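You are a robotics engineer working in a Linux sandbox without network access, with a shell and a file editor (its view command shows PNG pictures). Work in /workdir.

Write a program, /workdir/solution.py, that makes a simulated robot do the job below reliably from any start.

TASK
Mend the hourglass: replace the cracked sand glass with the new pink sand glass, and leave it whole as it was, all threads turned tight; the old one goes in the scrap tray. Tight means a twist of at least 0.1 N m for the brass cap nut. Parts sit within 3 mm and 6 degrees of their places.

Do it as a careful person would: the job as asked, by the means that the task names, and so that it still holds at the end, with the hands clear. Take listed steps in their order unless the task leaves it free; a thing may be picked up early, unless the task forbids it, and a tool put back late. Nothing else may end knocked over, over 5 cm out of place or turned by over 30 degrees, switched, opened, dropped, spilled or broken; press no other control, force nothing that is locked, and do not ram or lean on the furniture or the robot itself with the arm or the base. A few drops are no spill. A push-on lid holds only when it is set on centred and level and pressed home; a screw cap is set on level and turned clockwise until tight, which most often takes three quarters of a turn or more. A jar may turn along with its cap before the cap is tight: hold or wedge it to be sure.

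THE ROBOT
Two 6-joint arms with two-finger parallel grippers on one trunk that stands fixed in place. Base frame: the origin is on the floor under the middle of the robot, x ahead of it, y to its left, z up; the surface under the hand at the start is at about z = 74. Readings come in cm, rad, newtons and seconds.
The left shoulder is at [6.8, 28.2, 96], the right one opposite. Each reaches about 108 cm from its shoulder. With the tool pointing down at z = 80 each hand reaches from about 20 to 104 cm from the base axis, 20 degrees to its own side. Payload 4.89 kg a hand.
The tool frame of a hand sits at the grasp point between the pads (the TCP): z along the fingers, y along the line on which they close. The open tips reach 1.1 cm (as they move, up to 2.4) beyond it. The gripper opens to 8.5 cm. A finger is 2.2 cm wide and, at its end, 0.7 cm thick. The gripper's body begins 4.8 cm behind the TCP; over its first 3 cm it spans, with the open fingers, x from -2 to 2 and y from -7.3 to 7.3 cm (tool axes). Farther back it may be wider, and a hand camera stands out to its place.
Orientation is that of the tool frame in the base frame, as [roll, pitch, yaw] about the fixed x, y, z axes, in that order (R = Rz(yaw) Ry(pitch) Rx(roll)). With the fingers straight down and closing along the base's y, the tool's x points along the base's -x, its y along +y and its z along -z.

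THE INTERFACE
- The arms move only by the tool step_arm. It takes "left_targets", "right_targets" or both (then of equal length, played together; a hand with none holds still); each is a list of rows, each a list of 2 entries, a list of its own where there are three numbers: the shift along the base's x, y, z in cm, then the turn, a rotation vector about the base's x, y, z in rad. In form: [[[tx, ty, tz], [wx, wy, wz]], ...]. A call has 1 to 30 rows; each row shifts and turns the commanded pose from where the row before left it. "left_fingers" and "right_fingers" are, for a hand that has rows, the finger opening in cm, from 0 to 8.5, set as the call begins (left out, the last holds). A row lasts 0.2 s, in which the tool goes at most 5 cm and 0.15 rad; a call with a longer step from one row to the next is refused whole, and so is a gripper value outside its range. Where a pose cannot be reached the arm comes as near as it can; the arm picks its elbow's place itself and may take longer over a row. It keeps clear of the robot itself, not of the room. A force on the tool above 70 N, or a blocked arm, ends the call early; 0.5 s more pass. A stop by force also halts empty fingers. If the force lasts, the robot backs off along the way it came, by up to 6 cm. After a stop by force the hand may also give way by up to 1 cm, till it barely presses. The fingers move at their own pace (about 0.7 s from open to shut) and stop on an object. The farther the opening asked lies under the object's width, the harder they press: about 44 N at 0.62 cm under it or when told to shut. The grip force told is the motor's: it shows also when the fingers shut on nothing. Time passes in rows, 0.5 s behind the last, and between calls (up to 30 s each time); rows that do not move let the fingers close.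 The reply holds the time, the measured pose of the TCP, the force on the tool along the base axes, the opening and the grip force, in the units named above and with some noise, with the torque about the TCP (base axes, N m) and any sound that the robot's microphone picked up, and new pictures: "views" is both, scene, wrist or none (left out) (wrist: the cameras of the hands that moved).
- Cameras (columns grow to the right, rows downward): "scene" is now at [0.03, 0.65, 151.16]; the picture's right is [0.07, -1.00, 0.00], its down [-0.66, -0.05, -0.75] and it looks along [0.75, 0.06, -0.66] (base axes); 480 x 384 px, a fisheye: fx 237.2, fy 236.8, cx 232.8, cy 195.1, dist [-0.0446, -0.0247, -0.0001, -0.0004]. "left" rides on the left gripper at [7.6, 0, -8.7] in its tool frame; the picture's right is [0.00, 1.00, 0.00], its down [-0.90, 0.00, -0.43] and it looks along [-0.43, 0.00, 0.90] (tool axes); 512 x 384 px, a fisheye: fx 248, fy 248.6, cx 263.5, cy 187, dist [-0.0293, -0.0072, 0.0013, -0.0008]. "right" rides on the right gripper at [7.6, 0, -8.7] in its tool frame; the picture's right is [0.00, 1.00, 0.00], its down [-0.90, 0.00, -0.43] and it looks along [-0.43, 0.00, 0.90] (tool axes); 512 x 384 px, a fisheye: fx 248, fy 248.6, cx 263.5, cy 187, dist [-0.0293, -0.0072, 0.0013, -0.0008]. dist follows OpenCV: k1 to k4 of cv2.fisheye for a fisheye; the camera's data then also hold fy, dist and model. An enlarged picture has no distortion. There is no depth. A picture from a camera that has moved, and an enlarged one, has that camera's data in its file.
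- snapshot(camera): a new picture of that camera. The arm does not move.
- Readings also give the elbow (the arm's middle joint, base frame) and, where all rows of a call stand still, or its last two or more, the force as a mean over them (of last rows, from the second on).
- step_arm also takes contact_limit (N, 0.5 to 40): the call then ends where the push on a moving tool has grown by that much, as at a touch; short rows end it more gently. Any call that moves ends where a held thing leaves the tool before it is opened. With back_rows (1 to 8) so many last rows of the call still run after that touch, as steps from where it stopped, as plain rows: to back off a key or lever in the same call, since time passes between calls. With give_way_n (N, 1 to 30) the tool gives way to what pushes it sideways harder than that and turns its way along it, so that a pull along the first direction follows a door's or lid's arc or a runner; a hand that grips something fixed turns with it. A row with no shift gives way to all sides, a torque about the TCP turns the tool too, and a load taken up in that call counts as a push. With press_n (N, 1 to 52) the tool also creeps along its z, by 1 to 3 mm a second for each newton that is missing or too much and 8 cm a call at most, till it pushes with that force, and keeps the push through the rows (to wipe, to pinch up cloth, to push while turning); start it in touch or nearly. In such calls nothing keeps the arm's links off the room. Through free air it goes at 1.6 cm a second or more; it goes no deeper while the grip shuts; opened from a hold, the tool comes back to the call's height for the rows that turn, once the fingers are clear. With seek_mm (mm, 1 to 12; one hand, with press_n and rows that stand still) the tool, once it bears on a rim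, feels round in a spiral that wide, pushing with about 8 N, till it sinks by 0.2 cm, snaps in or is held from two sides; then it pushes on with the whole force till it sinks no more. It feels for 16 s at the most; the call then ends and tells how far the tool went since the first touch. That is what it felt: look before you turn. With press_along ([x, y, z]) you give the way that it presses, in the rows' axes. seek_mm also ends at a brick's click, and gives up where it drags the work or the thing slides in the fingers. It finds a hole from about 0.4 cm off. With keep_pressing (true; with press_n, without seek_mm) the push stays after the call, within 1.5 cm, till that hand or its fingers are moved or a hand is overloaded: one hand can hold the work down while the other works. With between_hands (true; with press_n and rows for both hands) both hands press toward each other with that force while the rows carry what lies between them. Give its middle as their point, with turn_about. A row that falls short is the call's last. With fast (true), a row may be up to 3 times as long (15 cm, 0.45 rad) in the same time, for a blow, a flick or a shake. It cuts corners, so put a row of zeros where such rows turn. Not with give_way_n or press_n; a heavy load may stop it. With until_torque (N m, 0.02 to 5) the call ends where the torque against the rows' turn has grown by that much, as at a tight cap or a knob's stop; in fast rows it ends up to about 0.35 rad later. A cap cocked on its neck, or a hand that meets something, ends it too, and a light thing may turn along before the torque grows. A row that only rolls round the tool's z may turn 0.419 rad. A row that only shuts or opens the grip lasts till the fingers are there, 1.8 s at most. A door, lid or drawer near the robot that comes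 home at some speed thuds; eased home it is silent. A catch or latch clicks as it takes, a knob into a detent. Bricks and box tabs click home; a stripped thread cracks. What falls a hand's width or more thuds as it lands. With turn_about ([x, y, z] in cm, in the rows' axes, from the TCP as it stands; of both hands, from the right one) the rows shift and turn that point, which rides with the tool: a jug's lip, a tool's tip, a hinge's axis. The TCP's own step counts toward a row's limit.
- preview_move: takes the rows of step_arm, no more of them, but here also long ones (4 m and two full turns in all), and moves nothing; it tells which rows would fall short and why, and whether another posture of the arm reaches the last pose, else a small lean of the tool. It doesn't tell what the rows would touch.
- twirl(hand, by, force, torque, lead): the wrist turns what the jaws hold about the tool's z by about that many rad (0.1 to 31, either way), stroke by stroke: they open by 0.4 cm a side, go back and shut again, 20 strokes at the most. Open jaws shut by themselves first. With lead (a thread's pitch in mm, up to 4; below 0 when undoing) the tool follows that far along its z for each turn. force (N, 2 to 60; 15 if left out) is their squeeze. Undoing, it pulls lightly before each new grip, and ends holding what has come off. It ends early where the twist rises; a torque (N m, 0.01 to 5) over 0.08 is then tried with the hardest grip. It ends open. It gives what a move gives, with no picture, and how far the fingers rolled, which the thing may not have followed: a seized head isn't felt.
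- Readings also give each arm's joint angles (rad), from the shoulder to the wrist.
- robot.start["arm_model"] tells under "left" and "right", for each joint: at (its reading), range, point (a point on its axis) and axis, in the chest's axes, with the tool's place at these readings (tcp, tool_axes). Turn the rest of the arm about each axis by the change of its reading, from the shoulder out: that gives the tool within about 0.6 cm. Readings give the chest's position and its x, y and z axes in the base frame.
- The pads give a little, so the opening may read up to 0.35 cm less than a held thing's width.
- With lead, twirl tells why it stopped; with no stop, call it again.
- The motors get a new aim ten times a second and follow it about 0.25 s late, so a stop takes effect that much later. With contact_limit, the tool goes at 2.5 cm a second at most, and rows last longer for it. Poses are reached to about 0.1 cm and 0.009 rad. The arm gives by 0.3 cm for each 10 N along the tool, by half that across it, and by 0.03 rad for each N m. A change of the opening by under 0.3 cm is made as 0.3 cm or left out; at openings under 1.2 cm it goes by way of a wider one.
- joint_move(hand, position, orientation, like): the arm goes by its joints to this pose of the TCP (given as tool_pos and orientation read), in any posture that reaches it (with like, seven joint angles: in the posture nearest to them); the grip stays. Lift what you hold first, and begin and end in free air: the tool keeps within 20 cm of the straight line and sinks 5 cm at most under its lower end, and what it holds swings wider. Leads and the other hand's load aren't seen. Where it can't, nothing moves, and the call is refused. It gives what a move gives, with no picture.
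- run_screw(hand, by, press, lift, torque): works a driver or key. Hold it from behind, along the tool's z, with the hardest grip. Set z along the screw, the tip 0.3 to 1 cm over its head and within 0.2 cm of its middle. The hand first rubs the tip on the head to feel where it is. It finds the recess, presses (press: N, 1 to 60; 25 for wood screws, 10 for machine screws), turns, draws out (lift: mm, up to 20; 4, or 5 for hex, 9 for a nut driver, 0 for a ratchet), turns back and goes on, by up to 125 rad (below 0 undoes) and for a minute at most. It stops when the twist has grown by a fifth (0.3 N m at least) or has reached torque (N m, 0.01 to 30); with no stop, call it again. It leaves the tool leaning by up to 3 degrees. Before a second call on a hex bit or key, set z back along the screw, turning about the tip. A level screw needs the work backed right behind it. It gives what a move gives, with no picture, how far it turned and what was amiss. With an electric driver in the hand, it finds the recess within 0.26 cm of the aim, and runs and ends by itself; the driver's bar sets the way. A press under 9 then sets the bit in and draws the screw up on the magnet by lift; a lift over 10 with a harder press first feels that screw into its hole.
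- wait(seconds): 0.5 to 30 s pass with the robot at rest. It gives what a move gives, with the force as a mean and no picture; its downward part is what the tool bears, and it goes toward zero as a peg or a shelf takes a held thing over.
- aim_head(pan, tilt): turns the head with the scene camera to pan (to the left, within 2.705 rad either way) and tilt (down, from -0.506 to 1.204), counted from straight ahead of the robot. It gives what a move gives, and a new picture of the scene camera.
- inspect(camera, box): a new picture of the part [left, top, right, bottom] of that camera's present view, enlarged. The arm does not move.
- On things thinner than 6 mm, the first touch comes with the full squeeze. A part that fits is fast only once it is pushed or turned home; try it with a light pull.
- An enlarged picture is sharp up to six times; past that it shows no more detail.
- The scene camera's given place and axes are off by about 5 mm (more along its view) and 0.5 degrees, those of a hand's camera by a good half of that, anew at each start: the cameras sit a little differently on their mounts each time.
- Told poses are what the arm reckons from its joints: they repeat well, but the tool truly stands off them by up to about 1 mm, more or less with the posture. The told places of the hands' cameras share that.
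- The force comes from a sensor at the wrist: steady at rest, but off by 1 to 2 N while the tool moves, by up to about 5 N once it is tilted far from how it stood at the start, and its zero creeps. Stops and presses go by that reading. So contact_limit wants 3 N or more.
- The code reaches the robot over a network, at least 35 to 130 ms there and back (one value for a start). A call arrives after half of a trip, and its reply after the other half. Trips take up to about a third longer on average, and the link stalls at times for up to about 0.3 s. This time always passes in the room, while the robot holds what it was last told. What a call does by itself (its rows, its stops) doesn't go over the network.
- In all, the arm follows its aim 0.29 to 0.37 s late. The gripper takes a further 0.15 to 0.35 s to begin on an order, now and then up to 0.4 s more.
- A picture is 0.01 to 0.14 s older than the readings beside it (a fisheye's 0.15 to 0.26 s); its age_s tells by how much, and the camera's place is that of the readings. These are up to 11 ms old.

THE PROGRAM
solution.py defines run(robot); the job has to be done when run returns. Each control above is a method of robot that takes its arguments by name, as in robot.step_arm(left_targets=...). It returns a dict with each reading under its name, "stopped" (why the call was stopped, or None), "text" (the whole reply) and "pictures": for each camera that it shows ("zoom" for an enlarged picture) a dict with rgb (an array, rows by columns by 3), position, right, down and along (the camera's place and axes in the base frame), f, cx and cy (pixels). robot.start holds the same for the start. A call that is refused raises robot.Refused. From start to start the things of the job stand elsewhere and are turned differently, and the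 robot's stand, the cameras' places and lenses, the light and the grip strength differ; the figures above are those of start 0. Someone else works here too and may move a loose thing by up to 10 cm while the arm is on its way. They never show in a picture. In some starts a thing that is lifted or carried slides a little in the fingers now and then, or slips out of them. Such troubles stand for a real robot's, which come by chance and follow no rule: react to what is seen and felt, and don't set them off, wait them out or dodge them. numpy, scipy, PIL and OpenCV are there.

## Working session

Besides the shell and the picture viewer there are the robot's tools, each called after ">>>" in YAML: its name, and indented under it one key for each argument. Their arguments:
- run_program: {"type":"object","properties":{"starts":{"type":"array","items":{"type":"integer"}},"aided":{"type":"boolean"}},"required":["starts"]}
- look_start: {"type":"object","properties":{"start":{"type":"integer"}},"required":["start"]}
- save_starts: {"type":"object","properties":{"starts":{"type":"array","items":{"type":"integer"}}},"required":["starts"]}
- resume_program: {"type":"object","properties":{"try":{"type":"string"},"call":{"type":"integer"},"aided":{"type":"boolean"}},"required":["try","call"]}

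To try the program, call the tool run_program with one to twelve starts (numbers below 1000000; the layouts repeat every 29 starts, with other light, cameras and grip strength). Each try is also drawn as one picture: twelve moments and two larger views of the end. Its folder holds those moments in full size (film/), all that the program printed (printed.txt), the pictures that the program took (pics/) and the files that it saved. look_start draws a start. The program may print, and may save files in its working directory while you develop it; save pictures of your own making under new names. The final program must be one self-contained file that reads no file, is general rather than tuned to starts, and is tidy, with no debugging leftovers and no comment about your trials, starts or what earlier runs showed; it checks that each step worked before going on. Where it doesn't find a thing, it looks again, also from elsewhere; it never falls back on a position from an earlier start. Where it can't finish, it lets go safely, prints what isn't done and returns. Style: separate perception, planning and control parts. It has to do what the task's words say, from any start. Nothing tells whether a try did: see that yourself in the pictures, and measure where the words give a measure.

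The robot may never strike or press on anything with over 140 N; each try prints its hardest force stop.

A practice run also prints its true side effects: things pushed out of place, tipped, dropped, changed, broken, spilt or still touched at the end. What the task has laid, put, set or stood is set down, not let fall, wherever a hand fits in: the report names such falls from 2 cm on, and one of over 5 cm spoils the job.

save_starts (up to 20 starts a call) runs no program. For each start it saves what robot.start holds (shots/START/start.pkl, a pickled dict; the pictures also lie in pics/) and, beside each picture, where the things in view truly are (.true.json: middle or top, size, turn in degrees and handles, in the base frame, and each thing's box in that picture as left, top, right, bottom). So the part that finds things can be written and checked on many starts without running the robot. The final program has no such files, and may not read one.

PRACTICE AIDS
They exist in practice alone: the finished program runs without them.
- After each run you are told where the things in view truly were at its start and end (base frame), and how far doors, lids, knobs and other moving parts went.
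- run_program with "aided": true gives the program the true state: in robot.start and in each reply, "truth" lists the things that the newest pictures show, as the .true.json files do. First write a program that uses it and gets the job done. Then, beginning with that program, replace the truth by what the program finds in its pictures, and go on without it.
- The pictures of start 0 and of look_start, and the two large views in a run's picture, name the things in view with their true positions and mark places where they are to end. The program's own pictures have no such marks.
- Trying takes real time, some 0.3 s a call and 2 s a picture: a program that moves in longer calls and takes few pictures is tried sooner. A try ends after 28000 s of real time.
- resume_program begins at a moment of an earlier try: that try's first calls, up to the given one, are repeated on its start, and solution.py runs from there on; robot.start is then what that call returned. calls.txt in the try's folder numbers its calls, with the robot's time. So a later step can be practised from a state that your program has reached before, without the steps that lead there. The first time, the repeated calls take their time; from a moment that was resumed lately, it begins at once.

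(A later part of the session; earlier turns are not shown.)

```bash
cd /workdir && ls && wc -l src/*.py && cat build.sh && cat dev/spy.py && cat dev/lg.sh
```

```text
__pycache__
build.sh
dev
final.py
old
pics
runs
shots
solution.py
src
start0
tmp
   97 src/a_geometry.py
  105 src/b_shapes.py
  164 src/c_vision.py
  280 src/d_finding.py
  137 src/e_planning.py
  173 src/f_control.py
  323 src/g_skills.py
  306 src/h_job.py
 1585 total
#!/bin/bash
cd /workdir; cat src/[a-z]_*.py > final.py; if [ "$1" = final ]; then cp final.py solution.py; else cat final.py dev/spy.py "$@" > solution.py; fi; python3 -m py_compile solution.py && wc -l final.py


# ---- dev logging (not part of the final program)
import builtins as _b, time as _t, traceback as _tb, sys as _s
np.set_printoptions(precision=2, suppress=True, linewidth=250)
_S=dict(n=0,truth=None,t=0)
def log(*a):
    with open('log.txt','a') as f: _b.print(*a,file=f)
def print(*a):
    log('PRINT',*a); _b.print(*a)
def _tr():
    T=_S['truth'] or []
    return ' | '.join(f"{t['name'].split()[-1] if 'glass'!=t['name'].split()[-1] else t['name'].split()[0]} {t.get('centre',t.get('top'))} {t.get('yaw')} {t.get('tilt')}" for t in T)
class _Spy:
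    def __init__(s,r): s._r=r; s.start=r.start; s.Refused=r.Refused
    def __getattr__(s,name):
        def call(**kw):
            rep=getattr(s._r,name)(**kw); _S['n']+=1; n=_S['n']; who=[f.name for f in _tb.extract_stack()[-8:-1] if f.name not in('call','play','run','attempt','st','ch','_run','w')][-3:]
            if rep.get('truth'): _S['truth']=rep['truth']
            if name=='step_arm':
                h='left' if 'left_targets' in kw else 'right'; R=Rotation.from_euler('xyz',rep[h+'_orientation']).as_matrix(); _S['t']=rep['time_s']
                extra=[l for l in rep['text'].split('\n') if l.strip() and not l.startswith(('left_','right_','time_s','chest','head pan','left joints allow','right joints allow','stopped in','stops so far'))]
                log(f"[{n}] {'.'.join(who)} {h[0]} t={rep['time_s']} p={rep[h+'_tool_pos']} tilt={np.round(R[:2,2]*1000)} q6={rep[h+'_joint angles'][6]} F={rep[h+'_contact_force']} Mz={rep[h+'_moment'][2]} w={rep[h+'_grip_width']} g={rep[h+'_grip_force']}",('STOP '+rep['stopped'][:150]) if rep['stopped'] else '',('EXTRA '+str(extra)) if extra else '')
            elif name=='inspect':
                log(f"[{n}] {'.'.join(who)} ZOOM {kw}")
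                if rep.get('truth'): log('   T',_tr())
            elif name=='preview_move' and 'short' in rep['text']: log(f"[{n}] preview",rep['text'][:60])
            return rep
        return call
_fit=fit_shape
def fit_shape(views,shape,pose,*a,**k):
    f=_fit(views,shape,pose,*a,**k); v=views[0]
    log(f"   FIT {shape[0].name} {f.pose.place} yaw {np.degrees(f.pose.yaw):.1f} tilt {np.degrees(f.pose.tilt):.1f} d={f.pose.place-pose.place} s={f.score:.2f} err={np.round(v.mount_error+f.mount_change,4).tolist() if len(views)>1 else ''} w={v.opening}",' '.join(f'{k}:{x:.2f}' for k,x in sorted(f.support.items())))
    return f
_attempt=Mending.attempt
def w(self,name,step,*a):
    def st(*a):
        log('== STEP',name,_S['t'])
        try: return step(*a)
        except Trouble: log('TB',' < '.join(f.name for f in _tb.extract_tb(_s.exc_info()[2])[::-1])); raise
    return _attempt(self,name,st,*a)
Mending.attempt=w
_nh=nut_height
def nut_height(*a):
    r=_nh(*a); log('   NUTHEIGHT',r); return r
_ch=Workshop.check_hold
def ch(self,hand):
    b=hand.hold; _ch(self,hand); a=hand.hold; p=UP*GRIPS[hand.part.name].height
    log('   HOLD',hand.part.name,'shift',a.out(p)-b.out(p),'turn',np.degrees(turn_between(b.axes,a.axes)),'at',a.out(p))
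Workshop.check_hold=ch
_run=run
def run(robot): _run(_Spy(robot)); log('END',_S['t'],_t.process_time())
#!/bin/bash
# lg.sh run from to [width]
awk -v a="$2" -v b="$3" '/^\[/{n=substr($1,2)+0} n>=a && n<=b' runs/$1/log.txt | sed 's/stopped in row/row/; s/the force on the tool changed.*/TOUCH/; s/the torque grew.*/TORQUE/; s/view_of.look.enlarge //; s/ err= / /; s/, /,/g; s/  */ /g' | cut -c1-${4:-200}
```

```bash
cd /workdir && cat src/a_geometry.py src/b_shapes.py
```

```text
"""Mends the hourglass: swaps its cracked sand glass for the pink one.

Lengths are in cm, angles in rad, places in the robot's base frame.
"""
from dataclasses import dataclass, field

import cv2
import numpy as np
from scipy.spatial.transform import Rotation

UP = np.array([0.0, 0.0, 1.0])
TURN = 2 * np.pi


class Trouble(Exception):
    """A step did not work."""


def turned(vector):
    return Rotation.from_rotvec(vector).as_matrix()


def turn_between(start, end):
    return Rotation.from_matrix(end @ start.T).as_rotvec()


def aligning(vector, goal):
    """The least turn that takes one unit vector to another."""
    axis = np.cross(vector, goal)
    return turned(axis * np.arctan2(np.linalg.norm(axis), vector @ goal) / max(np.linalg.norm(axis), 1e-9))


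def angle_between(vector, other):
    return np.arctan2(np.linalg.norm(np.cross(vector, other)), np.dot(vector, other))


def heading(angle):
    return np.array([np.cos(angle), np.sin(angle), 0.0])


def bearing(vector):
    return np.arctan2(vector[1], vector[0])


def wrapped(angle, period=TURN):
    return (angle + period / 2) % period - period / 2


def span(vector):
    """Length of the level part of a vector."""
    return np.hypot(vector[0], vector[1])


def at_height(point, z):
    return np.array([point[0], point[1], z])


def circle(centre, radius, count=12):
    return np.array([centre + radius * heading(k * TURN / count) for k in range(count)])


@dataclass
class Pose:
    """Place and axes (columns) of a body."""
    place: np.ndarray
    axes: np.ndarray = field(default_factory=lambda: np.eye(3))

    @staticmethod
    def upright(place, yaw=0.0):
        return Pose(np.array(place, float), turned(UP * yaw))

    @property
    def yaw(self):
        return bearing(self.axes[:, 0])

    @property
    def tilt(self):
        return angle_between(self.axes[:, 2], UP)

    def out(self, points):
        return np.asarray(points) @ self.axes.T + self.place

    def into(self, points):
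        return (np.asarray(points) - self.place) @ self.axes

    def __matmul__(self, other):
        return Pose(self.out(other.place), self.axes @ other.axes)

    def inverse(self):
        return Pose(-self.place @ self.axes, self.axes.T)

    def shifted(self, shift):
        return Pose(self.place + shift, self.axes)

    def nudged(self, change):
        """Shifted by change[:3] and turned about its own place by change[3:]."""
        return Pose(self.place + change[:3], turned(change[3:]) @ self.axes)


# ---------------------------------------------------------------------------
# Perception: shapes of the parts
# ---------------------------------------------------------------------------

POST_CIRCLE = 4.7
POSTS = [POST_CIRCLE * heading(k * TURN / 3) for k in range(3)]
GLASS_SEAT = 1.8        # heights over the foot of the frame
SHOULDER = 15.0
PLATE_TOP = 16.2
STUD_TOP = 17.0
KNOB_HEIGHT = 1.6       # over the top of the plate
PLATE_DEPTH = 1.9       # under the top of the plate, with the ring
NUT_HEIGHT = 2.0
GLASS_HEIGHT = 13.04
PITCH = 0.1
THREAD = 0.6            # a nut starts on its thread this high over its seat
BOARD_THICKNESS = 0.7
TRAY_SIZE = np.array([12.0, 18.0])
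TRAY_FLOOR, TRAY_RIM = 0.4, 3.0


class Lathe:
    """A solid of revolution, given by its profile of (radius, height) from the bottom up."""

    def __init__(self, name, profile, at=(0, 0, 0), creases=(), opaque=True, spacing=0.12):
        self.name, self.at = name, np.array(at, float)
        self.creases, self.opaque, self.spacing = creases, opaque, spacing
        self.profile = np.array([(0, profile[0][1]), *profile, (0, profile[-1][1])], float)
        step = np.diff(self.profile, axis=0)
        self.normals = np.c_[step[:, 1], -step[:, 0]] / np.linalg.norm(step, axis=1)[:, None]

    def moved(self, name, shift):
        return Lathe(name, self.profile[1:-1], self.at + shift, self.creases, self.opaque, self.spacing)

    def holds(self, points):
        local = points - self.at
        radii, heights = self.profile[1:-1].T
        radius = np.interp(local[..., 2], heights, radii, left=0, right=0)
        return np.hypot(local[..., 0], local[..., 1]) < radius - 0.03

    def edges(self, eye):
        """Points and tangents of the outline and the creases as seen from the eye."""
        eye = eye - self.at
        away, side = max(span(eye), 1e-6), bearing(eye)
        radial, vertical = self.normals.T
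        lead = vertical * (eye[2] - self.profile[:-1, 1]) - radial * self.profile[:-1, 0]
        points, tangents = [np.zeros((0, 3))], [np.zeros((0, 3))]
        for k in range(1, len(self.profile) - 1):
            radius, height = self.profile[k]
            angle = np.linspace(0, TURN, max(20, int(TURN * radius / self.spacing)), endpoint=False)
            below, above = (lead[j] + radial[j] * away * np.cos(angle - side) > 0 for j in (k - 1, k))
            convex = radial[k - 1] * vertical[k] > vertical[k - 1] * radial[k]
            angle = angle[(convex & (below != above)) | ((k - 1 in self.creases) & below & above)]
            points.append(np.c_[radius * np.cos(angle), radius * np.sin(angle), height + 0 * angle])
            tangents.append(np.c_[-np.sin(angle), np.cos(angle), 0 * angle])
        for k in np.flatnonzero(np.abs(lead) < np.abs(radial) * away):
            step = self.profile[k + 1] - self.profile[k]
            count = int(np.linalg.norm(step) / self.spacing)
            line = self.profile[k] + step * (np.arange(count)[:, None] + 0.5) / max(count, 1)
            for sign in (1, -1):
                plane = np.array([heading(side + sign * np.arccos(-lead[k] / (radial[k] * away))), UP])
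                points.append(line @ plane)
                tangents.append(np.tile(step @ plane / np.linalg.norm(step), (count, 1)))
        return np.vstack(points) + self.at, np.vstack(tangents)


def nut_shape():
    """A cap nut; its origin is the middle of its open end."""
    return [Lathe("nut", [(0.8, 0), (0.8, 0.35), (1.05, 0.63), (1.05, 1.72), (0.8, NUT_HEIGHT)],
                  creases=(4,), spacing=0.08)]


def plate_shape(holes=True):
    """The end plate; its origin is the middle of its top face."""
    shape = [Lathe("plate", [(5.74, -1.2), (5.98, -0.8), (5.98, -0.25), (5.83, 0)], spacing=0.2),
             Lathe("knob", [(0.8, 0), (1.04, 0.34), (1.04, 1.24), (0.83, KNOB_HEIGHT)], creases=(3,))]
    if holes:
        shape += [Lathe(f"hole{k}", [(0.39, -0.01), (0.39, 0)], post, creases=(1,), opaque=False, spacing=0.07)
                  for k, post in enumerate(POSTS)]
    return shape


def glass_shape(pink):
    """A sand glass; its origin is the middle of the end that holds the sand."""
    half = [(1.78, 0), (1.9, 0.12), (1.92, 0.72), (2.31, 1.52), (2.43, 2.5), (2.29, 3.72), (1.45, 5.08), (0.58, 6.0)]
    profile = half + [(0.35, GLASS_HEIGHT / 2)] + [(radius, GLASS_HEIGHT - z) for radius, z in half[::-1]]
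    radius, level = (2.27, 2.93) if pink else (1.98, 1.16)
    return [Lathe("glass", profile, opaque=False, spacing=0.15),
            Lathe("sand", [(radius, level - 0.01), (radius, level)], creases=(1,), opaque=False)]


def frame_shape(plate=False, nuts=()):
    """The frame with the parts that are on it; its origin is the middle of its foot."""
    shape = [Lathe("base", [(5.98, 0.22), (5.98, 1.05), (5.5, GLASS_SEAT)], spacing=0.35)]
    stud = [(0.285, PLATE_TOP if plate else SHOULDER), (0.285, STUD_TOP - 0.14), (0.2, STUD_TOP - 0.02)]
    for k, post in enumerate(POSTS):
        shape.append(Lathe(f"post{k}", [(0.44, GLASS_SEAT), (0.44, 14.1)], post, spacing=0.5))
        shape.append(Lathe(f"shoulder{k}", [(0.44, 14.1), (0.635, 14.5), (0.635, SHOULDER)], post, spacing=0.1))
        shape.append(nut_shape()[0].moved(f"nut{k}", post + UP * PLATE_TOP) if k in nuts else
                     Lathe(f"stud{k}", stud, post, creases=(2,), spacing=0.06))
    if plate:
        shape += [lathe.moved(lathe.name, UP * PLATE_TOP) for lathe in plate_shape(holes=False)]
    return shape
```

```bash
cd /workdir && cat src/c_vision.py src/d_finding.py
```

```text
# ---------------------------------------------------------------------------
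# Perception: pictures, and fitting shapes to their edges
# ---------------------------------------------------------------------------

SIGHT_STEPS = np.r_[np.arange(0.1, 2.5, 0.15), np.arange(2.5, 22, 0.5)]


def camera_pose(picture):
    return Pose(np.array(picture["position"], float),
                np.array([picture["right"], picture["down"], picture["along"]], float).T)


class View:
    """An enlarged (pinhole) picture. A view from a hand knows where its fingers are."""

    def __init__(self, picture, mount_error, doubt, tool=None, opening=0.0):
        self.rgb = np.asarray(picture["rgb"])[..., :3].astype(np.float32)
        self.told = camera_pose(picture)
        self.focal, self.centre = picture["f"], np.array([picture["cx"], picture["cy"]])
        self.size = np.array(self.rgb.shape[1::-1])
        self.mount_error, self.tool, self.opening = mount_error, tool, opening
        self.doubt = doubt      # how far off the camera's height may be
        self.blockers = []
        smooth = cv2.GaussianBlur(self.rgb, (0, 0), 0.9)
        self.slopes = [cv2.Sobel(smooth, -1, *order, scale=1 / 8) for order in ((1, 0), (0, 1))]
        self.grain = max(0.5, np.percentile(np.linalg.norm(self.slopes[0], axis=2), 40))

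    def camera(self, change=0.0):
        return self.told @ Pose(np.zeros(3)).nudged(self.mount_error + change)

    def project(self, points, change=0.0):
        local = self.camera(change).into(points)
        return self.centre + self.focal * local[..., :2] / np.maximum(local[..., 2:], 0.1)

    def on_level(self, pixels, z):
        """Where the rays through these pixels meet the level plane at height z."""
        camera = self.camera()
        flat = (np.asarray(pixels, float) - self.centre) / self.focal
        rays = np.concatenate([flat, np.ones_like(flat[..., :1])], axis=-1) @ camera.axes.T
        return camera.place + rays * (z - camera.place[2]) / np.minimum(rays[..., 2:], -1e-3)

    def scale(self, point):
        """Pixels to a cm at this point."""
        return self.focal / self.camera().into(point)[2]

    def shows(self, points, bodies=()):
        """Which points are in the picture and not behind the fingers or the (shape, pose) bodies."""
        pixels = self.project(points)
        free = np.all((pixels > 3) & (pixels < self.size - 4), axis=-1)
        rays = self.camera().place - points
        lengths = np.linalg.norm(rays, axis=1)[:, None]
        path = points[:, None] + (rays / lengths)[:, None] * np.minimum(SIGHT_STEPS, lengths)[..., None]
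        for shape, pose in [*bodies, *self.blockers]:
            local = pose.into(path)
            for lathe in shape:
                if lathe.opaque:
                    free &= ~lathe.holds(local).any(axis=1)
        if self.tool is not None:
            x, y, z = np.moveaxis(self.tool.into(path), -1, 0)
            x, y = np.abs(x), np.abs(y) - self.opening / 2
            tips = (x < 1.25) & (y > -0.12) & (y < 1.6) & (z < 2.5 - 0.1 * max(0, self.opening - 3))
            links = (x < 2.1) & (y > -0.12) & (y < 0.8 - z * 1.2) & (z < 0)
            palm = (x < 2.1) & (y < 4) & (z < -4.6)
            free &= ~(tips | links | palm).any(axis=1)
        return free

    @staticmethod
    def sample(image, pixels):
        grid = np.asarray(pixels, np.float32)
        flat = grid.reshape(len(grid), -1, 2)
        values = cv2.remap(image, flat, None, cv2.INTER_LINEAR, borderMode=cv2.BORDER_CONSTANT)
        return values.reshape(grid.shape[:-1] + image.shape[2:])

    def contrast(self, pixels, normals):
        """How clearly an edge runs through these pixels across these normals."""
        along_x, along_y = (self.sample(slope, pixels) for slope in self.slopes)
        across = np.linalg.norm(along_x * normals[..., :1] + along_y * normals[..., 1:], axis=-1)
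        lengthwise = np.linalg.norm(along_y * normals[..., :1] - along_x * normals[..., 1:], axis=-1)
        return np.maximum(across - lengthwise, 0)

    def belief(self, contrast):
        return contrast ** 2 / (contrast ** 2 + (2.0 + 3 * self.grain) ** 2)


class Trace:
    """The edges that a shape at a pose should show in a view."""

    def __init__(self, view, shape, pose):
        self.view = view
        found = [lathe.edges(pose.into(view.camera().place)) for lathe in shape]
        points, tangents = (np.vstack(column) for column in zip(*found))
        names = np.concatenate([[lathe.name] * len(edge[0]) for lathe, edge in zip(shape, found)])
        shown = view.shows(pose.out(points), [(shape, pose)])
        self.points, self.names = points[shown], names[shown]
        self.pixels = view.project(pose.out(self.points))
        ahead = view.project(pose.out(self.points + 0.01 * tangents[shown])) - self.pixels
        self.normals = ahead[:, ::-1] * [1, -1] / np.maximum(np.linalg.norm(ahead, axis=1), 1e-9)[:, None]

    def probe(self, reach):
        """Finds the picture's edges within this many pixels across each expected one."""
        steps = np.arange(-reach - 1, reach + 1.1, 0.5)
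        normals = self.normals[:, None]
        contrast = self.view.contrast(self.pixels[:, None] + normals * steps[:, None], normals)
        before, here, after = contrast[:, :-2], contrast[:, 1:-1], contrast[:, 2:]
        peak = (here > before) & (here >= after)
        self.offsets = steps[1:-1] + 0.25 * peak * (after - before) / np.maximum(2 * here - before - after, 1e-6)
        self.beliefs = peak * self.view.belief(here)
        self.strengths = peak * np.sqrt(here)

    def across(self, pose, change=0.0):
        return np.sum((self.view.project(pose.out(self.points), change) - self.pixels) * self.normals, axis=1)

    def match(self, across, slack):
        """Distance to the likeliest edge of each point, and the weight that it deserves."""
        gaps = self.offsets - across[:, None]
        nearness = 1 / (1 + (gaps / slack) ** 2) ** 2
        best = np.arange(len(gaps)), np.argmax(self.strengths * nearness, axis=1)
        return gaps[best], (self.beliefs * nearness)[best]


@dataclass
class Fit:
    pose: Pose
    support: dict       # for each piece of the shape: the share of its edges that was found
    score: float
    points: int         # how many points of its edges were in sight
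    mount_change: np.ndarray


def fit_shape(views, shape, pose, freedom, reach=0.3, mount_freedom=np.zeros(6)):
    """Refines a pose, and on request the camera's mount, until the shape lies on the views' edges.

    freedom tells how far each of the three shifts and three turns may plausibly go.
    """
    freedom = np.r_[freedom, mount_freedom]
    free = np.flatnonzero(freedom)
    state, traces, weights = np.zeros(12), [], []
    widest = max(3.0, reach * views[0].scale(pose.place))
    for slack in np.geomspace(widest * 0.7, 1.2, 4):
        current = pose.nudged(state[:6])
        traces = [trace for trace in (Trace(view, shape, current) for view in views) if len(trace.points)]
        if not traces:
            return Fit(pose, {}, 0.0, 0, np.zeros(6))

        def across(state):
            return [trace.across(pose.nudged(state[:6]), state[6:]) for trace in traces]

        for trace, offset in zip(traces, across(state)):
            trace.probe(int(2.5 * slack + np.abs(offset).max()))
        here = np.concatenate(across(state))
        slopes = np.array([np.concatenate(across(state + 1e-3 * freedom * np.eye(12)[k])) - here
                           for k in free]).T / 1e-3
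        for _ in range(8):
            gaps, weights = (np.concatenate(column) for column in zip(
                *(trace.match(offset, slack) for trace, offset in zip(traces, across(state)))))
            weighted = slopes.T * weights / (3 * slack) ** 2
            step = np.linalg.solve(weighted @ slopes + np.eye(len(free)),
                                   weighted @ gaps - state[free] / freedom[free])
            state[free] += step * freedom[free]
    names = np.concatenate([trace.names for trace in traces])
    support = {name: weights[names == name].mean() for name in set(names)}
    return Fit(pose.nudged(state[:6]), support, weights.mean(), len(weights), state[6:])


# ---------------------------------------------------------------------------
# Perception: finding the parts
# ---------------------------------------------------------------------------

LOOSE = np.array([0.5, 0.5, 0.5, 0.1, 0.1, 0.15])
MOUNTED, STANDING, HELD, ASTRAY = "mounted", "standing", "held", "astray"


@dataclass(eq=False)
class Part:
    """A thing of the job: how it looks, where it belongs in the frame, and where it was last seen."""
    name: str
    shape: list
    state: str
    seat: np.ndarray = None
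    tint: tuple = None      # colour of a patch on it, the patch's height, its least and greatest area
    foot: float = 0.0       # height over its origin of what it stands on
    pose: Pose = field(default_factory=lambda: Pose(np.zeros(3)))

    @property
    def heights(self):
        ends = [lathe.at[2] + lathe.profile[k, 1] for lathe in self.shape for k in (0, -1)]
        return self.foot, max(ends)

    @property
    def radius(self):
        return max(span(lathe.at) + lathe.profile[:, 0].max() for lathe in self.shape)

    @property
    def round_pieces(self):
        return [lathe for lathe in self.shape if span(lathe.at) == 0]

    @property
    def is_round(self):
        return len(self.round_pieces) == len(self.shape)

    def stand_at(self, pose, levels=None):
        """Takes over a pose, set upright on the nearest of some levels or on its own."""
        heights = [self.pose.place[2]] if levels is None else np.array(levels) - self.foot
        self.pose = Pose.upright(at_height(pose.place, min(heights, key=lambda z: abs(z - pose.place[2]))), pose.yaw)

    def hull(self, pose):
        """Points round its two ends."""
        return pose.out(np.vstack([circle(UP * z, self.radius) for z in self.heights]))


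def tinted(view, tint):
    """Mask of the pixels of a colour, judged against the white of the table."""
    rgb = cv2.GaussianBlur(view.rgb, (0, 0), 1.0) + 1
    high, low = rgb.max(axis=2), rgb.min(axis=2)
    pale = (high - low < 0.2 * high) & (high > 100) & (high < 252)
    rgb /= np.median(rgb[pale], axis=0) if pale.mean() > 0.02 else 180
    red, green, blue = np.moveaxis(rgb, 2, 0)
    return {"table": (rgb.min(axis=2) > 0.88 * rgb.max(axis=2)) & (green > 0.5),
            "brass": (red > 1.05 * green) & (red < 1.65 * green) & (green > 1.45 * blue) & (red > 0.25),
            "pink": (red > 1.3 * green) & (blue > 1.06 * green) & (red > 1.15 * blue),
            "red": (red > 1.3 * green) & (blue < 1.15 * green) & (blue > 0.8 * green) & (red > 0.4)}[tint]


def ground_plan(view, tint, centre, radius, step):
    """Points of the level plane round a centre, and which of them show a colour."""
    ticks = np.arange(-radius, radius, step)
    points = centre + np.stack([*np.meshgrid(ticks, ticks), np.zeros((len(ticks),) * 2)], axis=-1)
    return points, (view.sample(tinted(view, tint).astype(np.float32), view.project(points)) > 0.5).astype(np.uint8)


def patches(view, tint, centre, radius, step=0.2):
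    """Pose, area and (short, long) sides of each patch of a colour on the level of centre, nearest first."""
    points, mask = ground_plan(view, tint, centre, radius, step)
    mask = cv2.morphologyEx(mask, cv2.MORPH_CLOSE, np.ones((3, 3), np.uint8))
    found = []
    for outline in cv2.findContours(mask, cv2.RETR_EXTERNAL, cv2.CHAIN_APPROX_SIMPLE)[0]:
        middle, sides, angle = cv2.minAreaRect(outline)
        pose = Pose.upright(points[0, 0] + step * np.r_[middle, 0], np.radians(angle + 90 * (sides[0] > sides[1])))
        found.append((pose, cv2.contourArea(cv2.convexHull(outline)) * step ** 2, np.sort(sides) * step))
    return sorted(found, key=lambda patch: span(patch[0].place - centre))


class EdgeMaps:
    """Edges of a view by their direction, spread out so that a coarse grid of poses cannot miss them."""

    def __init__(self, view, spread):
        self.view = view
        angles = np.arange(8) * np.pi / 8
        along_x, along_y = view.slopes
        across = np.array([np.linalg.norm(along_x * np.cos(a) + along_y * np.sin(a), axis=2) for a in angles])
        beliefs = view.belief(0.6 * np.maximum(across - np.roll(across, 4, axis=0), 0))
        beliefs *= across > 0.9 * across.max(axis=0)
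        disc = cv2.getStructuringElement(cv2.MORPH_ELLIPSE, (2 * spread + 1,) * 2)
        self.maps = np.array([cv2.GaussianBlur(cv2.dilate(layer.astype(np.float32), disc), (0, 0), spread / 2)
                              for layer in beliefs])

    def scores(self, shape, pose, shifts):
        trace = Trace(self.view, shape, pose)
        some = slice(None, None, len(trace.points) // 150 + 1)
        normals = trace.normals[some]
        layers = np.round(np.arctan2(normals[:, 1], normals[:, 0]) * 8 / np.pi).astype(int) % 8
        pixels = np.round(self.view.project(pose.out(trace.points[some]) + shifts[:, None])).astype(int)
        inside = np.all((pixels >= 0) & (pixels < self.view.size), axis=-1)
        pixels *= inside[..., None]
        return (self.maps[layers, pixels[..., 1], pixels[..., 0]] * inside).sum(axis=1) / (len(layers) + 15)


def scan(view, part, pose, radius, count):
    """The likeliest few upright poses of a part within a radius of this one."""
    top = pose.place + UP * part.heights[1]
    step = max(radius / 50, 2.5 / view.scale(top))
    maps = EdgeMaps(view, int(0.6 * step * view.scale(top)) + 1)
    ticks = np.arange(-int(radius / step), int(radius / step) + 1) * step
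    shifts = np.array([(x, y, 0) for x in ticks for y in ticks if np.hypot(x, y) <= radius])
    tile = 0.25 * np.linalg.norm(top - view.camera().place)
    tiles = np.round(shifts / tile) * tile
    scores = np.zeros(len(shifts))
    for middle in np.unique(tiles, axis=0):
        own = np.all(tiles == middle, axis=1)
        scores[own] = maps.scores(part.round_pieces, pose.shifted(middle), shifts[own] - middle)
    poses = []
    for _ in range(count):
        best = shifts[np.argmax(scores)]
        scores[np.linalg.norm(shifts - best, axis=1) < 4 * step] = 0
        yaws = [0.0] if part.is_round else np.radians(np.arange(-60, 60, 3))
        turns = [Pose.upright(pose.place + best, pose.yaw + yaw) for yaw in yaws]
        poses.append(max(turns, key=lambda turn: maps.scores(part.shape, turn, np.zeros((1, 3)))[0]))
    return poses, step


def confirmed(fit, part):
    """Whether a fit shows the part: its outline, and what stands at its three posts."""
    at_posts = [max(fit.support.get(f"{piece}{k}", 0) for piece in ("nut", "stud", "hole")) for k in range(3)]
    return fit.score > 0.33 and fit.points > 50 and (part.is_round or sorted(at_posts)[1] > 0.2)


def best_of(fits, part):
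    return max((fit for fit in fits if fit and confirmed(fit, part)), key=lambda fit: fit.score, default=None)


def standing(view):
    """How far the fit of a thing that stands on a known level may shift and turn."""
    return np.array([1.0, 1.0, view.doubt, 0.002, 0.002, 0.1])


def track(view, part):
    """The part's fit if it still stands about where it did."""
    return best_of([fit_shape([view], part.shape, part.pose, standing(view), 0.35 + view.doubt)], part)


def spot(view, part, centre, radius, levels, taken=(), freedom=None):
    """The best fit of the part on one of these levels within a radius of centre, but not at a place that is taken."""
    freedom = standing(view) if freedom is None else freedom
    fits = []
    for level in levels:
        start = Pose.upright(at_height(centre, level - part.foot), part.pose.yaw)
        areas = [(start, radius, 3)]
        if part.tint and radius > 2.5:
            tint, height, least, most = part.tint
            areas = [(Pose.upright(patch.place - UP * height), 1.5, 1)
                     for patch, area, _ in patches(view, tint, start.place + UP * height, radius + 2)
                     if least < area < most][:5]
        for area in areas:
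            poses, step = scan(view, part, *area)
            fits += [fit_shape([view], part.shape, pose, freedom, 1.5 * step + freedom[2]) for pose in poses]
    return best_of([fit for fit in fits if all(span(fit.pose.place - place) > 1.5 for place in taken)], part)


def fit_loose(view, part, pivot):
    """The fit of a part that may have shifted from its pose, or swung about the place and y axis of a pivot."""
    fit = best_of([fit_shape([view], part.shape, part.pose, LOOSE, reach) for reach in (0.25, 0.7)], part)
    if fit and fit.score > 0.45:
        return fit
    local = pivot.inverse() @ part.pose
    starts = [pivot.nudged(np.r_[-UP * slide, pivot.axes[:, 1] * swing]) @ local
              for slide in (0.0, 0.6, 1.2) for swing in (0.0, -0.15, 0.15, -0.35, 0.35)]
    return best_of([fit_shape([view], part.shape, start, LOOSE, 0.5) for start in starts] + [fit], part)


def nut_height(view, nut, seat):
    """How high a nut is over its seat, or None if it is not on its stud."""
    freedom = np.array([0.04, 0.04, 0.3, 0.01, 0.01, 0.0])
    fit = best_of([fit_shape([view], nut.shape, seat.shifted(UP * raised), freedom, 0.2)
                   for raised in np.linspace(0, THREAD, 3)], nut)
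    return fit and fit.pose.place[2] - seat.place[2]


def spot_tray(view, centre, radius):
    """Pose of the red scrap tray, whose foot is on the level of centre."""
    found = patches(view, "red", centre + UP * (TRAY_RIM - 0.7), radius, 0.3)
    trays = [(np.abs(sides - TRAY_SIZE).max(), pose) for pose, _, sides in found]
    misfit, pose = min(trays, key=lambda tray: tray[0], default=(np.inf, None))
    return Pose(at_height(pose.place, centre[2]), pose.axes) if misfit < 4.0 else None


def bare_table(view, centre, radius):
    """Points of the table top, and how far from each the bare table reaches."""
    step = 0.5
    points, mask = ground_plan(view, "table", centre, radius, step)
    mask = cv2.copyMakeBorder(cv2.medianBlur(mask, 3), 1, 1, 1, 1, cv2.BORDER_CONSTANT, value=0)
    return points.reshape(-1, 3), step * cv2.distanceTransform(mask, cv2.DIST_L2, 5)[1:-1, 1:-1].ravel()


def calibrate(views, part, mount_freedom):
    """Corrects the mount error that these views of a standing part share. Returns whether they then agree."""
    mount_error, level = views[0].mount_error, part.pose.place[2]
    singles = [spot(view, part, part.pose.place, 7 * mount_freedom[0], [level + part.foot]) for view in views]
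    pairs = [(view, fit) for view, fit in zip(views, singles) if fit]
    if len(pairs) < max(2, len(views) - 1):
        return False
    system = np.vstack([np.c_[np.eye(3)[:, :2], -view.camera().axes * mount_freedom[:3]] for view, _ in pairs]
                       + [np.c_[np.zeros((3, 2)), 0.03 * np.eye(3)]])
    seen = np.concatenate([fit.pose.place - UP * level for _, fit in pairs] + [np.zeros(3)])
    solution = np.linalg.lstsq(system, seen, rcond=None)[0]
    before, pose = mount_error.copy(), Pose.upright([*solution[:2], level], pairs[0][1].pose.yaw)
    mount_error[:3] += solution[2:] * mount_freedom[:3]
    for reach in (0.25, 0.1):
        fit = fit_shape(views, part.shape, pose, np.array([1.0, 1.0, 0.01, 0.002, 0.002, 0.1]), reach, mount_freedom)
        mount_error += fit.mount_change
        pose = fit.pose
    if fit.score < 0.8 * np.mean([single.score for _, single in pairs]):
        mount_error[:] = before
        return False
    part.stand_at(pose)
    return True


class Scene:
    """What is known of the things on the table."""

    def __init__(self, table_level):
        self.table_level = table_level
        self.table = self.tray = None
        self.frame = Part("hourglass", [], STANDING)
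        self.plate = Part("end plate", plate_shape(), MOUNTED, UP * PLATE_TOP, foot=-PLATE_DEPTH)
        self.nuts = [Part("cap nut", nut_shape(), MOUNTED, post + UP * PLATE_TOP, ("brass", 1.2, 1.0, 12.0))
                     for post in POSTS]
        self.old_glass = Part("cracked glass", glass_shape(pink=False), MOUNTED, UP * GLASS_SEAT)
        self.new_glass = Part("pink glass", glass_shape(pink=True), STANDING, UP * GLASS_SEAT, ("pink", 2.5, 5.0, 45.0))
        self.note(self.frame, STANDING)

    @property
    def board_level(self):
        return self.table_level + BOARD_THICKNESS

    def levels(self, place=None):
        """The levels on which a thing may stand, anywhere or at a place."""
        if place is not None and self.in_tray(place):
            return [self.board_level + TRAY_FLOOR]
        return [self.table_level, self.board_level]

    def set_table_level(self, level):
        shift, self.table_level = UP * (level - self.table_level), level
        self.tray = self.tray.shifted(shift)
        for part in self.standing():
            part.pose = part.pose.shifted(shift)

    def note(self, part, state):
        part.state = state
        self.frame.shape = frame_shape(self.plate.state == MOUNTED,
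                                       [k for k, nut in enumerate(self.nuts) if nut.state == MOUNTED])

    def standing(self, but=None):
        return [part for part in (self.frame, self.plate, *self.nuts, self.old_glass, self.new_glass)
                if part.state == STANDING and part is not but]

    def places(self, but):
        return [part.pose.place for part in self.standing(but)]

    def seat(self, part, frame=None):
        return (frame or self.frame.pose) @ Pose(part.seat)

    def in_tray(self, place):
        return np.all(np.abs(self.tray.into(place)[:2]) < TRAY_SIZE / 2 - 1.0)

    def obstacles(self, margin, but=None):
        """Middle, radius and top of upright cylinders that hold the standing parts and the tray's walls."""
        found = [(part.pose.place, part.radius, part.hull(part.pose)[:, 2].max()) for part in self.standing(but)]
        for way in circle(np.zeros(3), 1.0, 40):
            wall = self.tray.out(way / np.abs(way[:2] / (TRAY_SIZE / 2)).max())
            found.append((wall, 1.2, wall[2] + TRAY_RIM))
        return [(middle, radius + margin, top + min(margin, 0.6)) for middle, radius, top in found]
```

```bash
cd /workdir && cat src/e_planning.py src/f_control.py
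```

```text
# ---------------------------------------------------------------------------
# Planning
# ---------------------------------------------------------------------------

FINGERS_DOWN = np.diag([-1.0, 1.0, -1.0])
FINGER_REACH = 2.42     # of the nearly shut fingers, beyond the TCP
FINGER_HALF_WIDTH = 1.1
OPEN = 8.5


@dataclass
class Grip:
    """How a part is held."""
    height: float       # of the pads' hold over the part's origin
    beyond: float       # how far that point lies beyond the TCP
    open: float         # opening on the way in and out
    shut: float         # opening asked for to hold it
    width: float        # opening that it then reads
    stand_off: float    # from how far over the grasp the part is looked at
    lean: float = 0.0   # of the hand against the part's axis, to fit it in the frame
    play: float = 0.07  # how far the hand may be off that lean


GLASS_GRIP = Grip(9.76, 1.1, 5.9, 4.2, 4.75, 7.0, np.radians(17.5))
GRIPS = {"cap nut": Grip(1.17, 1.58, 3.2, 1.7, 2.05, 4.5),
         "end plate": Grip(0.8, 1.8, 3.6, 1.4, 2.0, 5.5, play=0.45),
         "hourglass": Grip(PLATE_TOP + 0.8, 1.8, 3.6, 0.0, 2.0, 5.5),
         "cracked glass": GLASS_GRIP,
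         "pink glass": GLASS_GRIP}


def pointing(yaw=0.0, lean=0.0):
    """Tool axes with the fingers down, leaning so that they point towards the heading yaw."""
    return turned(UP * yaw) @ turned([0, -lean, 0]) @ FINGERS_DOWN


def levelled(axes):
    return aligning(axes[:, 2], -UP) @ axes


def grasp(part, axes, pose=None):
    """Tool pose that takes a part. A leaning hand takes it higher, so that the fingertips reach no lower."""
    grip, pose = GRIPS[part.name], pose or part.pose
    height = grip.height + FINGER_HALF_WIDTH * np.sin(angle_between(-axes[:, 2], pose.axes[:, 2]))
    return Pose(pose.out(UP * height) - axes[:, 2] * grip.beyond, axes)


def grasp_choices(part, pose, outward, obstacles):
    """Grasps of a standing part in which the hand is clear of the obstacles, the handiest first."""
    grip = GRIPS[part.name]
    hull = hand_hull(grip.open)
    choices = [(side, lean) for side in np.arange(-4, 5) * 0.55 for lean in np.arange(0, 0.7 - grip.lean, 0.1)]
    for side, lean in sorted(choices, key=lambda choice: abs(choice[0]) + 12 * choice[1]):
        goal = grasp(part, pointing(outward + side, grip.lean + lean), pose)
        if is_clear(goal.out(hull), obstacles):
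            yield goal


def axes_in_frame(part, frame, outward):
    """Tool axes for a part in the frame. For a glass, leaning over one post keeps the finger links off the others."""
    lean = GRIPS[part.name].lean
    return pointing(outward + wrapped(frame.yaw + np.pi - outward, TURN / 3) if lean else outward, lean)


def is_fit_for_frame(part, hold):
    """Whether a part that is held like this can be put into the frame."""
    grip = GRIPS[part.name]
    ideal = grasp(part, pointing(0.0, grip.lean), Pose(np.zeros(3))).inverse()
    point = UP * grip.height
    return (angle_between(hold.axes[:, 2], ideal.axes[:, 2]) < grip.play
            and np.linalg.norm(hold.out(point) - ideal.out(point)) < 0.9)


def setting(hold, place, axes, yaw=None):
    """Tool pose, near these axes, that stands the held part upright at a place (and turned to a yaw)."""
    axes = aligning(axes @ hold.axes[:, 2], UP) @ axes
    if yaw is not None:
        axes = turned(UP * wrapped(yaw - bearing(axes @ hold.axes[:, 0]))) @ axes
    return Pose(place - axes @ hold.place, axes)


def hand_hull(opening):
    """Points on the outside of fingers, gripper, camera and wrist, in the tool frame."""
    tips, links = opening / 2 + 1.0, 4.6 + 0.32 * opening
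    depths, widths, lengths = zip((-22.0, 12.0, 12.0), (-17.0, 5.0, 5.0), (-12.0, 4.5, 4.5), (-8.0, 3.0, links),
                                  (-3.5, 2.0, links), (-1.5, 2.0, (tips + links) / 2 + 0.5), (0.0, 1.1, tips + 0.5),
                                  (FINGER_REACH, 1.1, tips))
    points = [(a * np.interp(z, depths, widths), b * np.interp(z, depths, lengths), z)
              for z in np.linspace(depths[0], depths[-1], 17) for a in (-1, 0, 1) for b in (-1, -0.5, 0, 0.5, 1)]
    points += [(x, y, z) for x in (5.0, 7.6, 10.2) for y in (-2.6, 0.0, 2.6) for z in (-7.0, -12.0)]
    return np.array(points)


def is_clear(points, obstacles):
    for middle, radius, top in obstacles:
        low = points[points[:, 2] < top]
        if np.any(np.linalg.norm((low - middle)[:, :2], axis=1) < radius):
            return False
    return True


def crossing(points, start, goal, floor, obstacles):
    """The lowest ends, over two poses and not under floor, of a straight way that takes these tool points clear."""
    turn = turn_between(start.axes, goal.axes)
    shares = np.linspace(0, 1, int(span(goal.place - start.place) + 8 * np.linalg.norm(turn)) + 2)
    while True:
        first, last = (Pose(at_height(pose.place, max(pose.place[2], floor)), pose.axes) for pose in (start, goal))
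        swept = [first.nudged(share * np.r_[last.place - first.place, turn]).out(points) for share in shares]
        if is_clear(np.vstack(swept), obstacles):
            return first, last
        floor = max(floor, min(start.place[2], goal.place[2])) + 1.0


def free_spot(table, wish, room, taken, within):
    """The point of the bare table nearest to a wish with this much room, outside some discs and inside others."""
    points, bare = table
    good = bare >= room
    for middle, radius in taken:
        good &= np.linalg.norm((points - middle)[:, :2], axis=1) >= radius
    for middle, radius in within:
        good &= np.linalg.norm((points - middle)[:, :2], axis=1) <= radius
    if not good.any():
        raise Trouble("there is no free spot on the table")
    return points[good][np.argmin(np.linalg.norm((points[good] - wish)[:, :2], axis=1))]


def clear_of(place, middle, distance):
    """The point nearest to a place that keeps a distance from a middle."""
    return place + heading(bearing(place - middle)) * max(distance - span(place - middle), 0.0)


def tray_spots(tray, root):
    """Places on the tray's floor, from near its middle to its corner next to an arm's root."""
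    corner = np.r_[np.sign(tray.into(root)[:2]) * (TRAY_SIZE / 2 - 3.8), 0.0]
    return [tray.out(share * corner + UP * TRAY_FLOOR) for share in (0.3, 0.65, 1.0)]


# ---------------------------------------------------------------------------
# Control: the robot's head and hands
# ---------------------------------------------------------------------------

STILL = [[0.0, 0.0, 0.0], [0.0, 0.0, 0.0]]


class Link:
    """Passes calls to the robot and keeps its newest readings."""

    def __init__(self, robot):
        self.robot, self.readings, self.at_rest = robot, dict(robot.start), True

    def call(self, control, **arguments):
        try:
            reply = getattr(self.robot, control)(**arguments)
        except self.robot.Refused as refusal:
            raise Trouble(f"the robot refused {control}: {refusal}") from refusal
        if control != "preview_move":
            self.readings.update(reply)
            self.at_rest = control not in ("step_arm", "aim_head")
        return reply

    def enlarge(self, camera, lens, pose, points):
        """An enlarged picture of the part of a fisheye camera's view that holds these points."""
        if not self.at_rest:
            self.call("wait", seconds=0.5)
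        local = pose.into(points)
        off_axis = np.maximum(np.linalg.norm(local[:, :2], axis=1), 1e-6)
        angle = np.minimum(np.arctan2(off_axis, local[:, 2]), 0.9)
        angle *= np.polyval([*lens.get("dist", [])[::-1], 1], angle ** 2)
        pixels = [lens["cx"], lens["cy"]] + lens["f"] * local[:, :2] * (angle / off_axis)[:, None]
        size = np.array(np.shape(lens["rgb"])[1::-1]) - 1
        half = np.clip(np.ptp(pixels, axis=0).max() / 2 + 8, 45, size.min() / 2)
        middle = np.clip((pixels.min(axis=0) + pixels.max(axis=0)) / 2, half, size - half)
        box = [int(value) for value in (*(middle - half), *(middle + half))]
        return self.call("inspect", camera=camera, box=box)["pictures"]["zoom"]


class Head:
    def __init__(self, link):
        self.link, self.lens = link, link.readings["pictures"]["scene"]

    def look(self, centre, radius):
        """Turns to a point and returns a view of the level disc round it."""
        sight = centre - camera_pose(self.lens).place
        self.lens = self.link.call("aim_head", pan=float(bearing(sight)),
                                   tilt=float(np.arctan2(-sight[2], span(sight))))["pictures"]["scene"]
        picture = self.link.enlarge("scene", self.lens, camera_pose(self.lens), circle(centre, radius))
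        return View(picture, np.zeros(6), 0.8)


class Hand:
    def __init__(self, link, name):
        self.link, self.name = link, name
        self.lens = link.readings["pictures"][name]
        self.mount = self.pose.inverse() @ camera_pose(self.lens)
        self.mount_error, self.calibrated = np.zeros(6), False
        model = link.readings["arm_model"][name]
        self.root = np.array(model["point"][0]) + link.readings["chest position"]
        self.wrist_sense = np.sign(np.dot(model["axis"][-1], self.pose.axes[:, 2]))
        self.part, self.hold = None, None       # what it carries, and that part's pose in the tool frame

    def reading(self, what):
        return self.link.readings[f"{self.name}_{what}"]

    @property
    def pose(self):
        return Pose(np.array(self.reading("tool_pos"), float),
                    Rotation.from_euler("xyz", self.reading("orientation")).as_matrix())

    @property
    def opening(self):
        return self.reading("grip_width")

    @property
    def roll(self):
        """Angle of the wrist, clockwise from the middle of its range."""
        return self.wrist_sense * self.reading("joint angles")[-1]

    @property
    def twist(self):
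        """Torque with which the fingers, at rest, turn something clockwise."""
        return self.reading("moment")[2]

    def felt_twist(self):
        self.link.call("wait", seconds=0.5)
        return self.twist

    def outward(self, point):
        return bearing(point - self.root)

    def look(self, points):
        picture = self.link.enlarge(self.name, self.lens, self.pose @ self.mount, points)
        self.check_grip()
        return View(picture, self.mount_error, 0.04 if self.calibrated else 0.4,
                    camera_pose(picture) @ self.mount.inverse(), self.opening)

    def reaches(self, goal, spare=1.5):
        shift = goal.place + spare * heading(self.outward(goal.place)) - self.pose.place
        row = [shift.tolist(), turn_between(self.pose.axes, goal.axes).tolist()]
        return "fall short" not in self.link.call("preview_move", **{f"{self.name}_targets": [row]})["text"]

    def first_in_reach(self, goals):
        for goal in goals:
            if self.reaches(goal):
                return goal
        raise Trouble(f"a place is out of the {self.name} arm's reach")

    def drawn_in(self, goal):
        """The pose itself if it is in reach, else one that is nearer to the arm's root."""
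        poses = (goal.shifted(-back * heading(self.outward(goal.place))) for back in np.arange(0, 21, 3))
        return next((pose for pose in poses if span(pose.place - self.root) < 72 or self.reaches(pose, 0.5)), goal)

    def is_gripping(self, part):
        return abs(self.opening - GRIPS[part.name].width) < 0.6 and self.reading("grip_force") > 3

    def check_grip(self):
        if self.part and not self.is_gripping(self.part):
            part, self.part = self.part, None
            part.pose, part.state = self.pose @ self.hold, ASTRAY
            raise Trouble(f"the {part.name} has left the fingers")

    def play(self, rows, fingers=None, **limits):
        """Runs rows. Returns whether one of the limits ended them; any other stop is trouble."""
        for first in range(0, len(rows), 30):
            arguments = {f"{self.name}_targets": np.array(rows[first:first + 30], float).tolist(), **limits}
            if fingers is not None:
                arguments[f"{self.name}_fingers"] = float(fingers)
            stop = self.link.call("step_arm", **arguments)["stopped"]
            self.check_grip()
            if stop and limits and ("changed by" in stop or "torque grew" in stop):
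                return True
            if stop:
                raise Trouble(f"the {self.name} arm was stopped ({stop})")
        return False

    def set_fingers(self, opening):
        self.play([STILL], opening)

    def go(self, goal, pace=3.0, fingers=None, touch=None):
        """Goes straight to a pose, pace cm in a row. Returns whether it met a force of touch on the way."""
        shift, turn = goal.place - self.pose.place, turn_between(self.pose.axes, goal.axes)
        count = int(max(np.linalg.norm(shift) / pace, np.linalg.norm(turn) / 0.14)) + 1
        limits = {"contact_limit": touch} if touch else {}
        return self.play([[shift / count, turn / count]] * count, fingers, **limits)

    def rise(self, height, pace=1.0, touch=None):
        return self.go(self.pose.shifted(UP * height), pace, touch=touch)

    def settle(self, goal, point=np.zeros(3), within=0.06):
        """Corrects the pose until a point of the tool frame is where the goal puts it."""
        for _ in range(3):
            if span(goal.out(point) - self.pose.out(point)) < within and abs(goal.place[2] - self.pose.place[2]) < 0.15:
                break
            self.go(goal, 0.5)

    def swing(self, angle, rise=0.0, pace=0.41, about=None, **limits):
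        """Turns clockwise, seen from above, about the vertical through the TCP or another point."""
        count = int(abs(angle) / (pace if about is None else min(pace, 0.14))) + 1
        arm = np.zeros(3) if about is None else self.pose.place - about
        path = np.array([turned(-UP * angle * k / count) @ arm for k in range(count + 1)])
        return self.play([[step + UP * rise / count, -UP * angle / count] for step in np.diff(path, axis=0)], **limits)

    def wind(self, roll):
        """Rolls the wrist to this angle."""
        axis, angle = self.pose.axes[:, 2], roll - self.roll
        if angle_between(axis, -UP) < 0.02:
            axis = -UP
        count = int(abs(angle) / 0.41) + 1
        self.play([[np.zeros(3), axis * angle / count]] * count)
```

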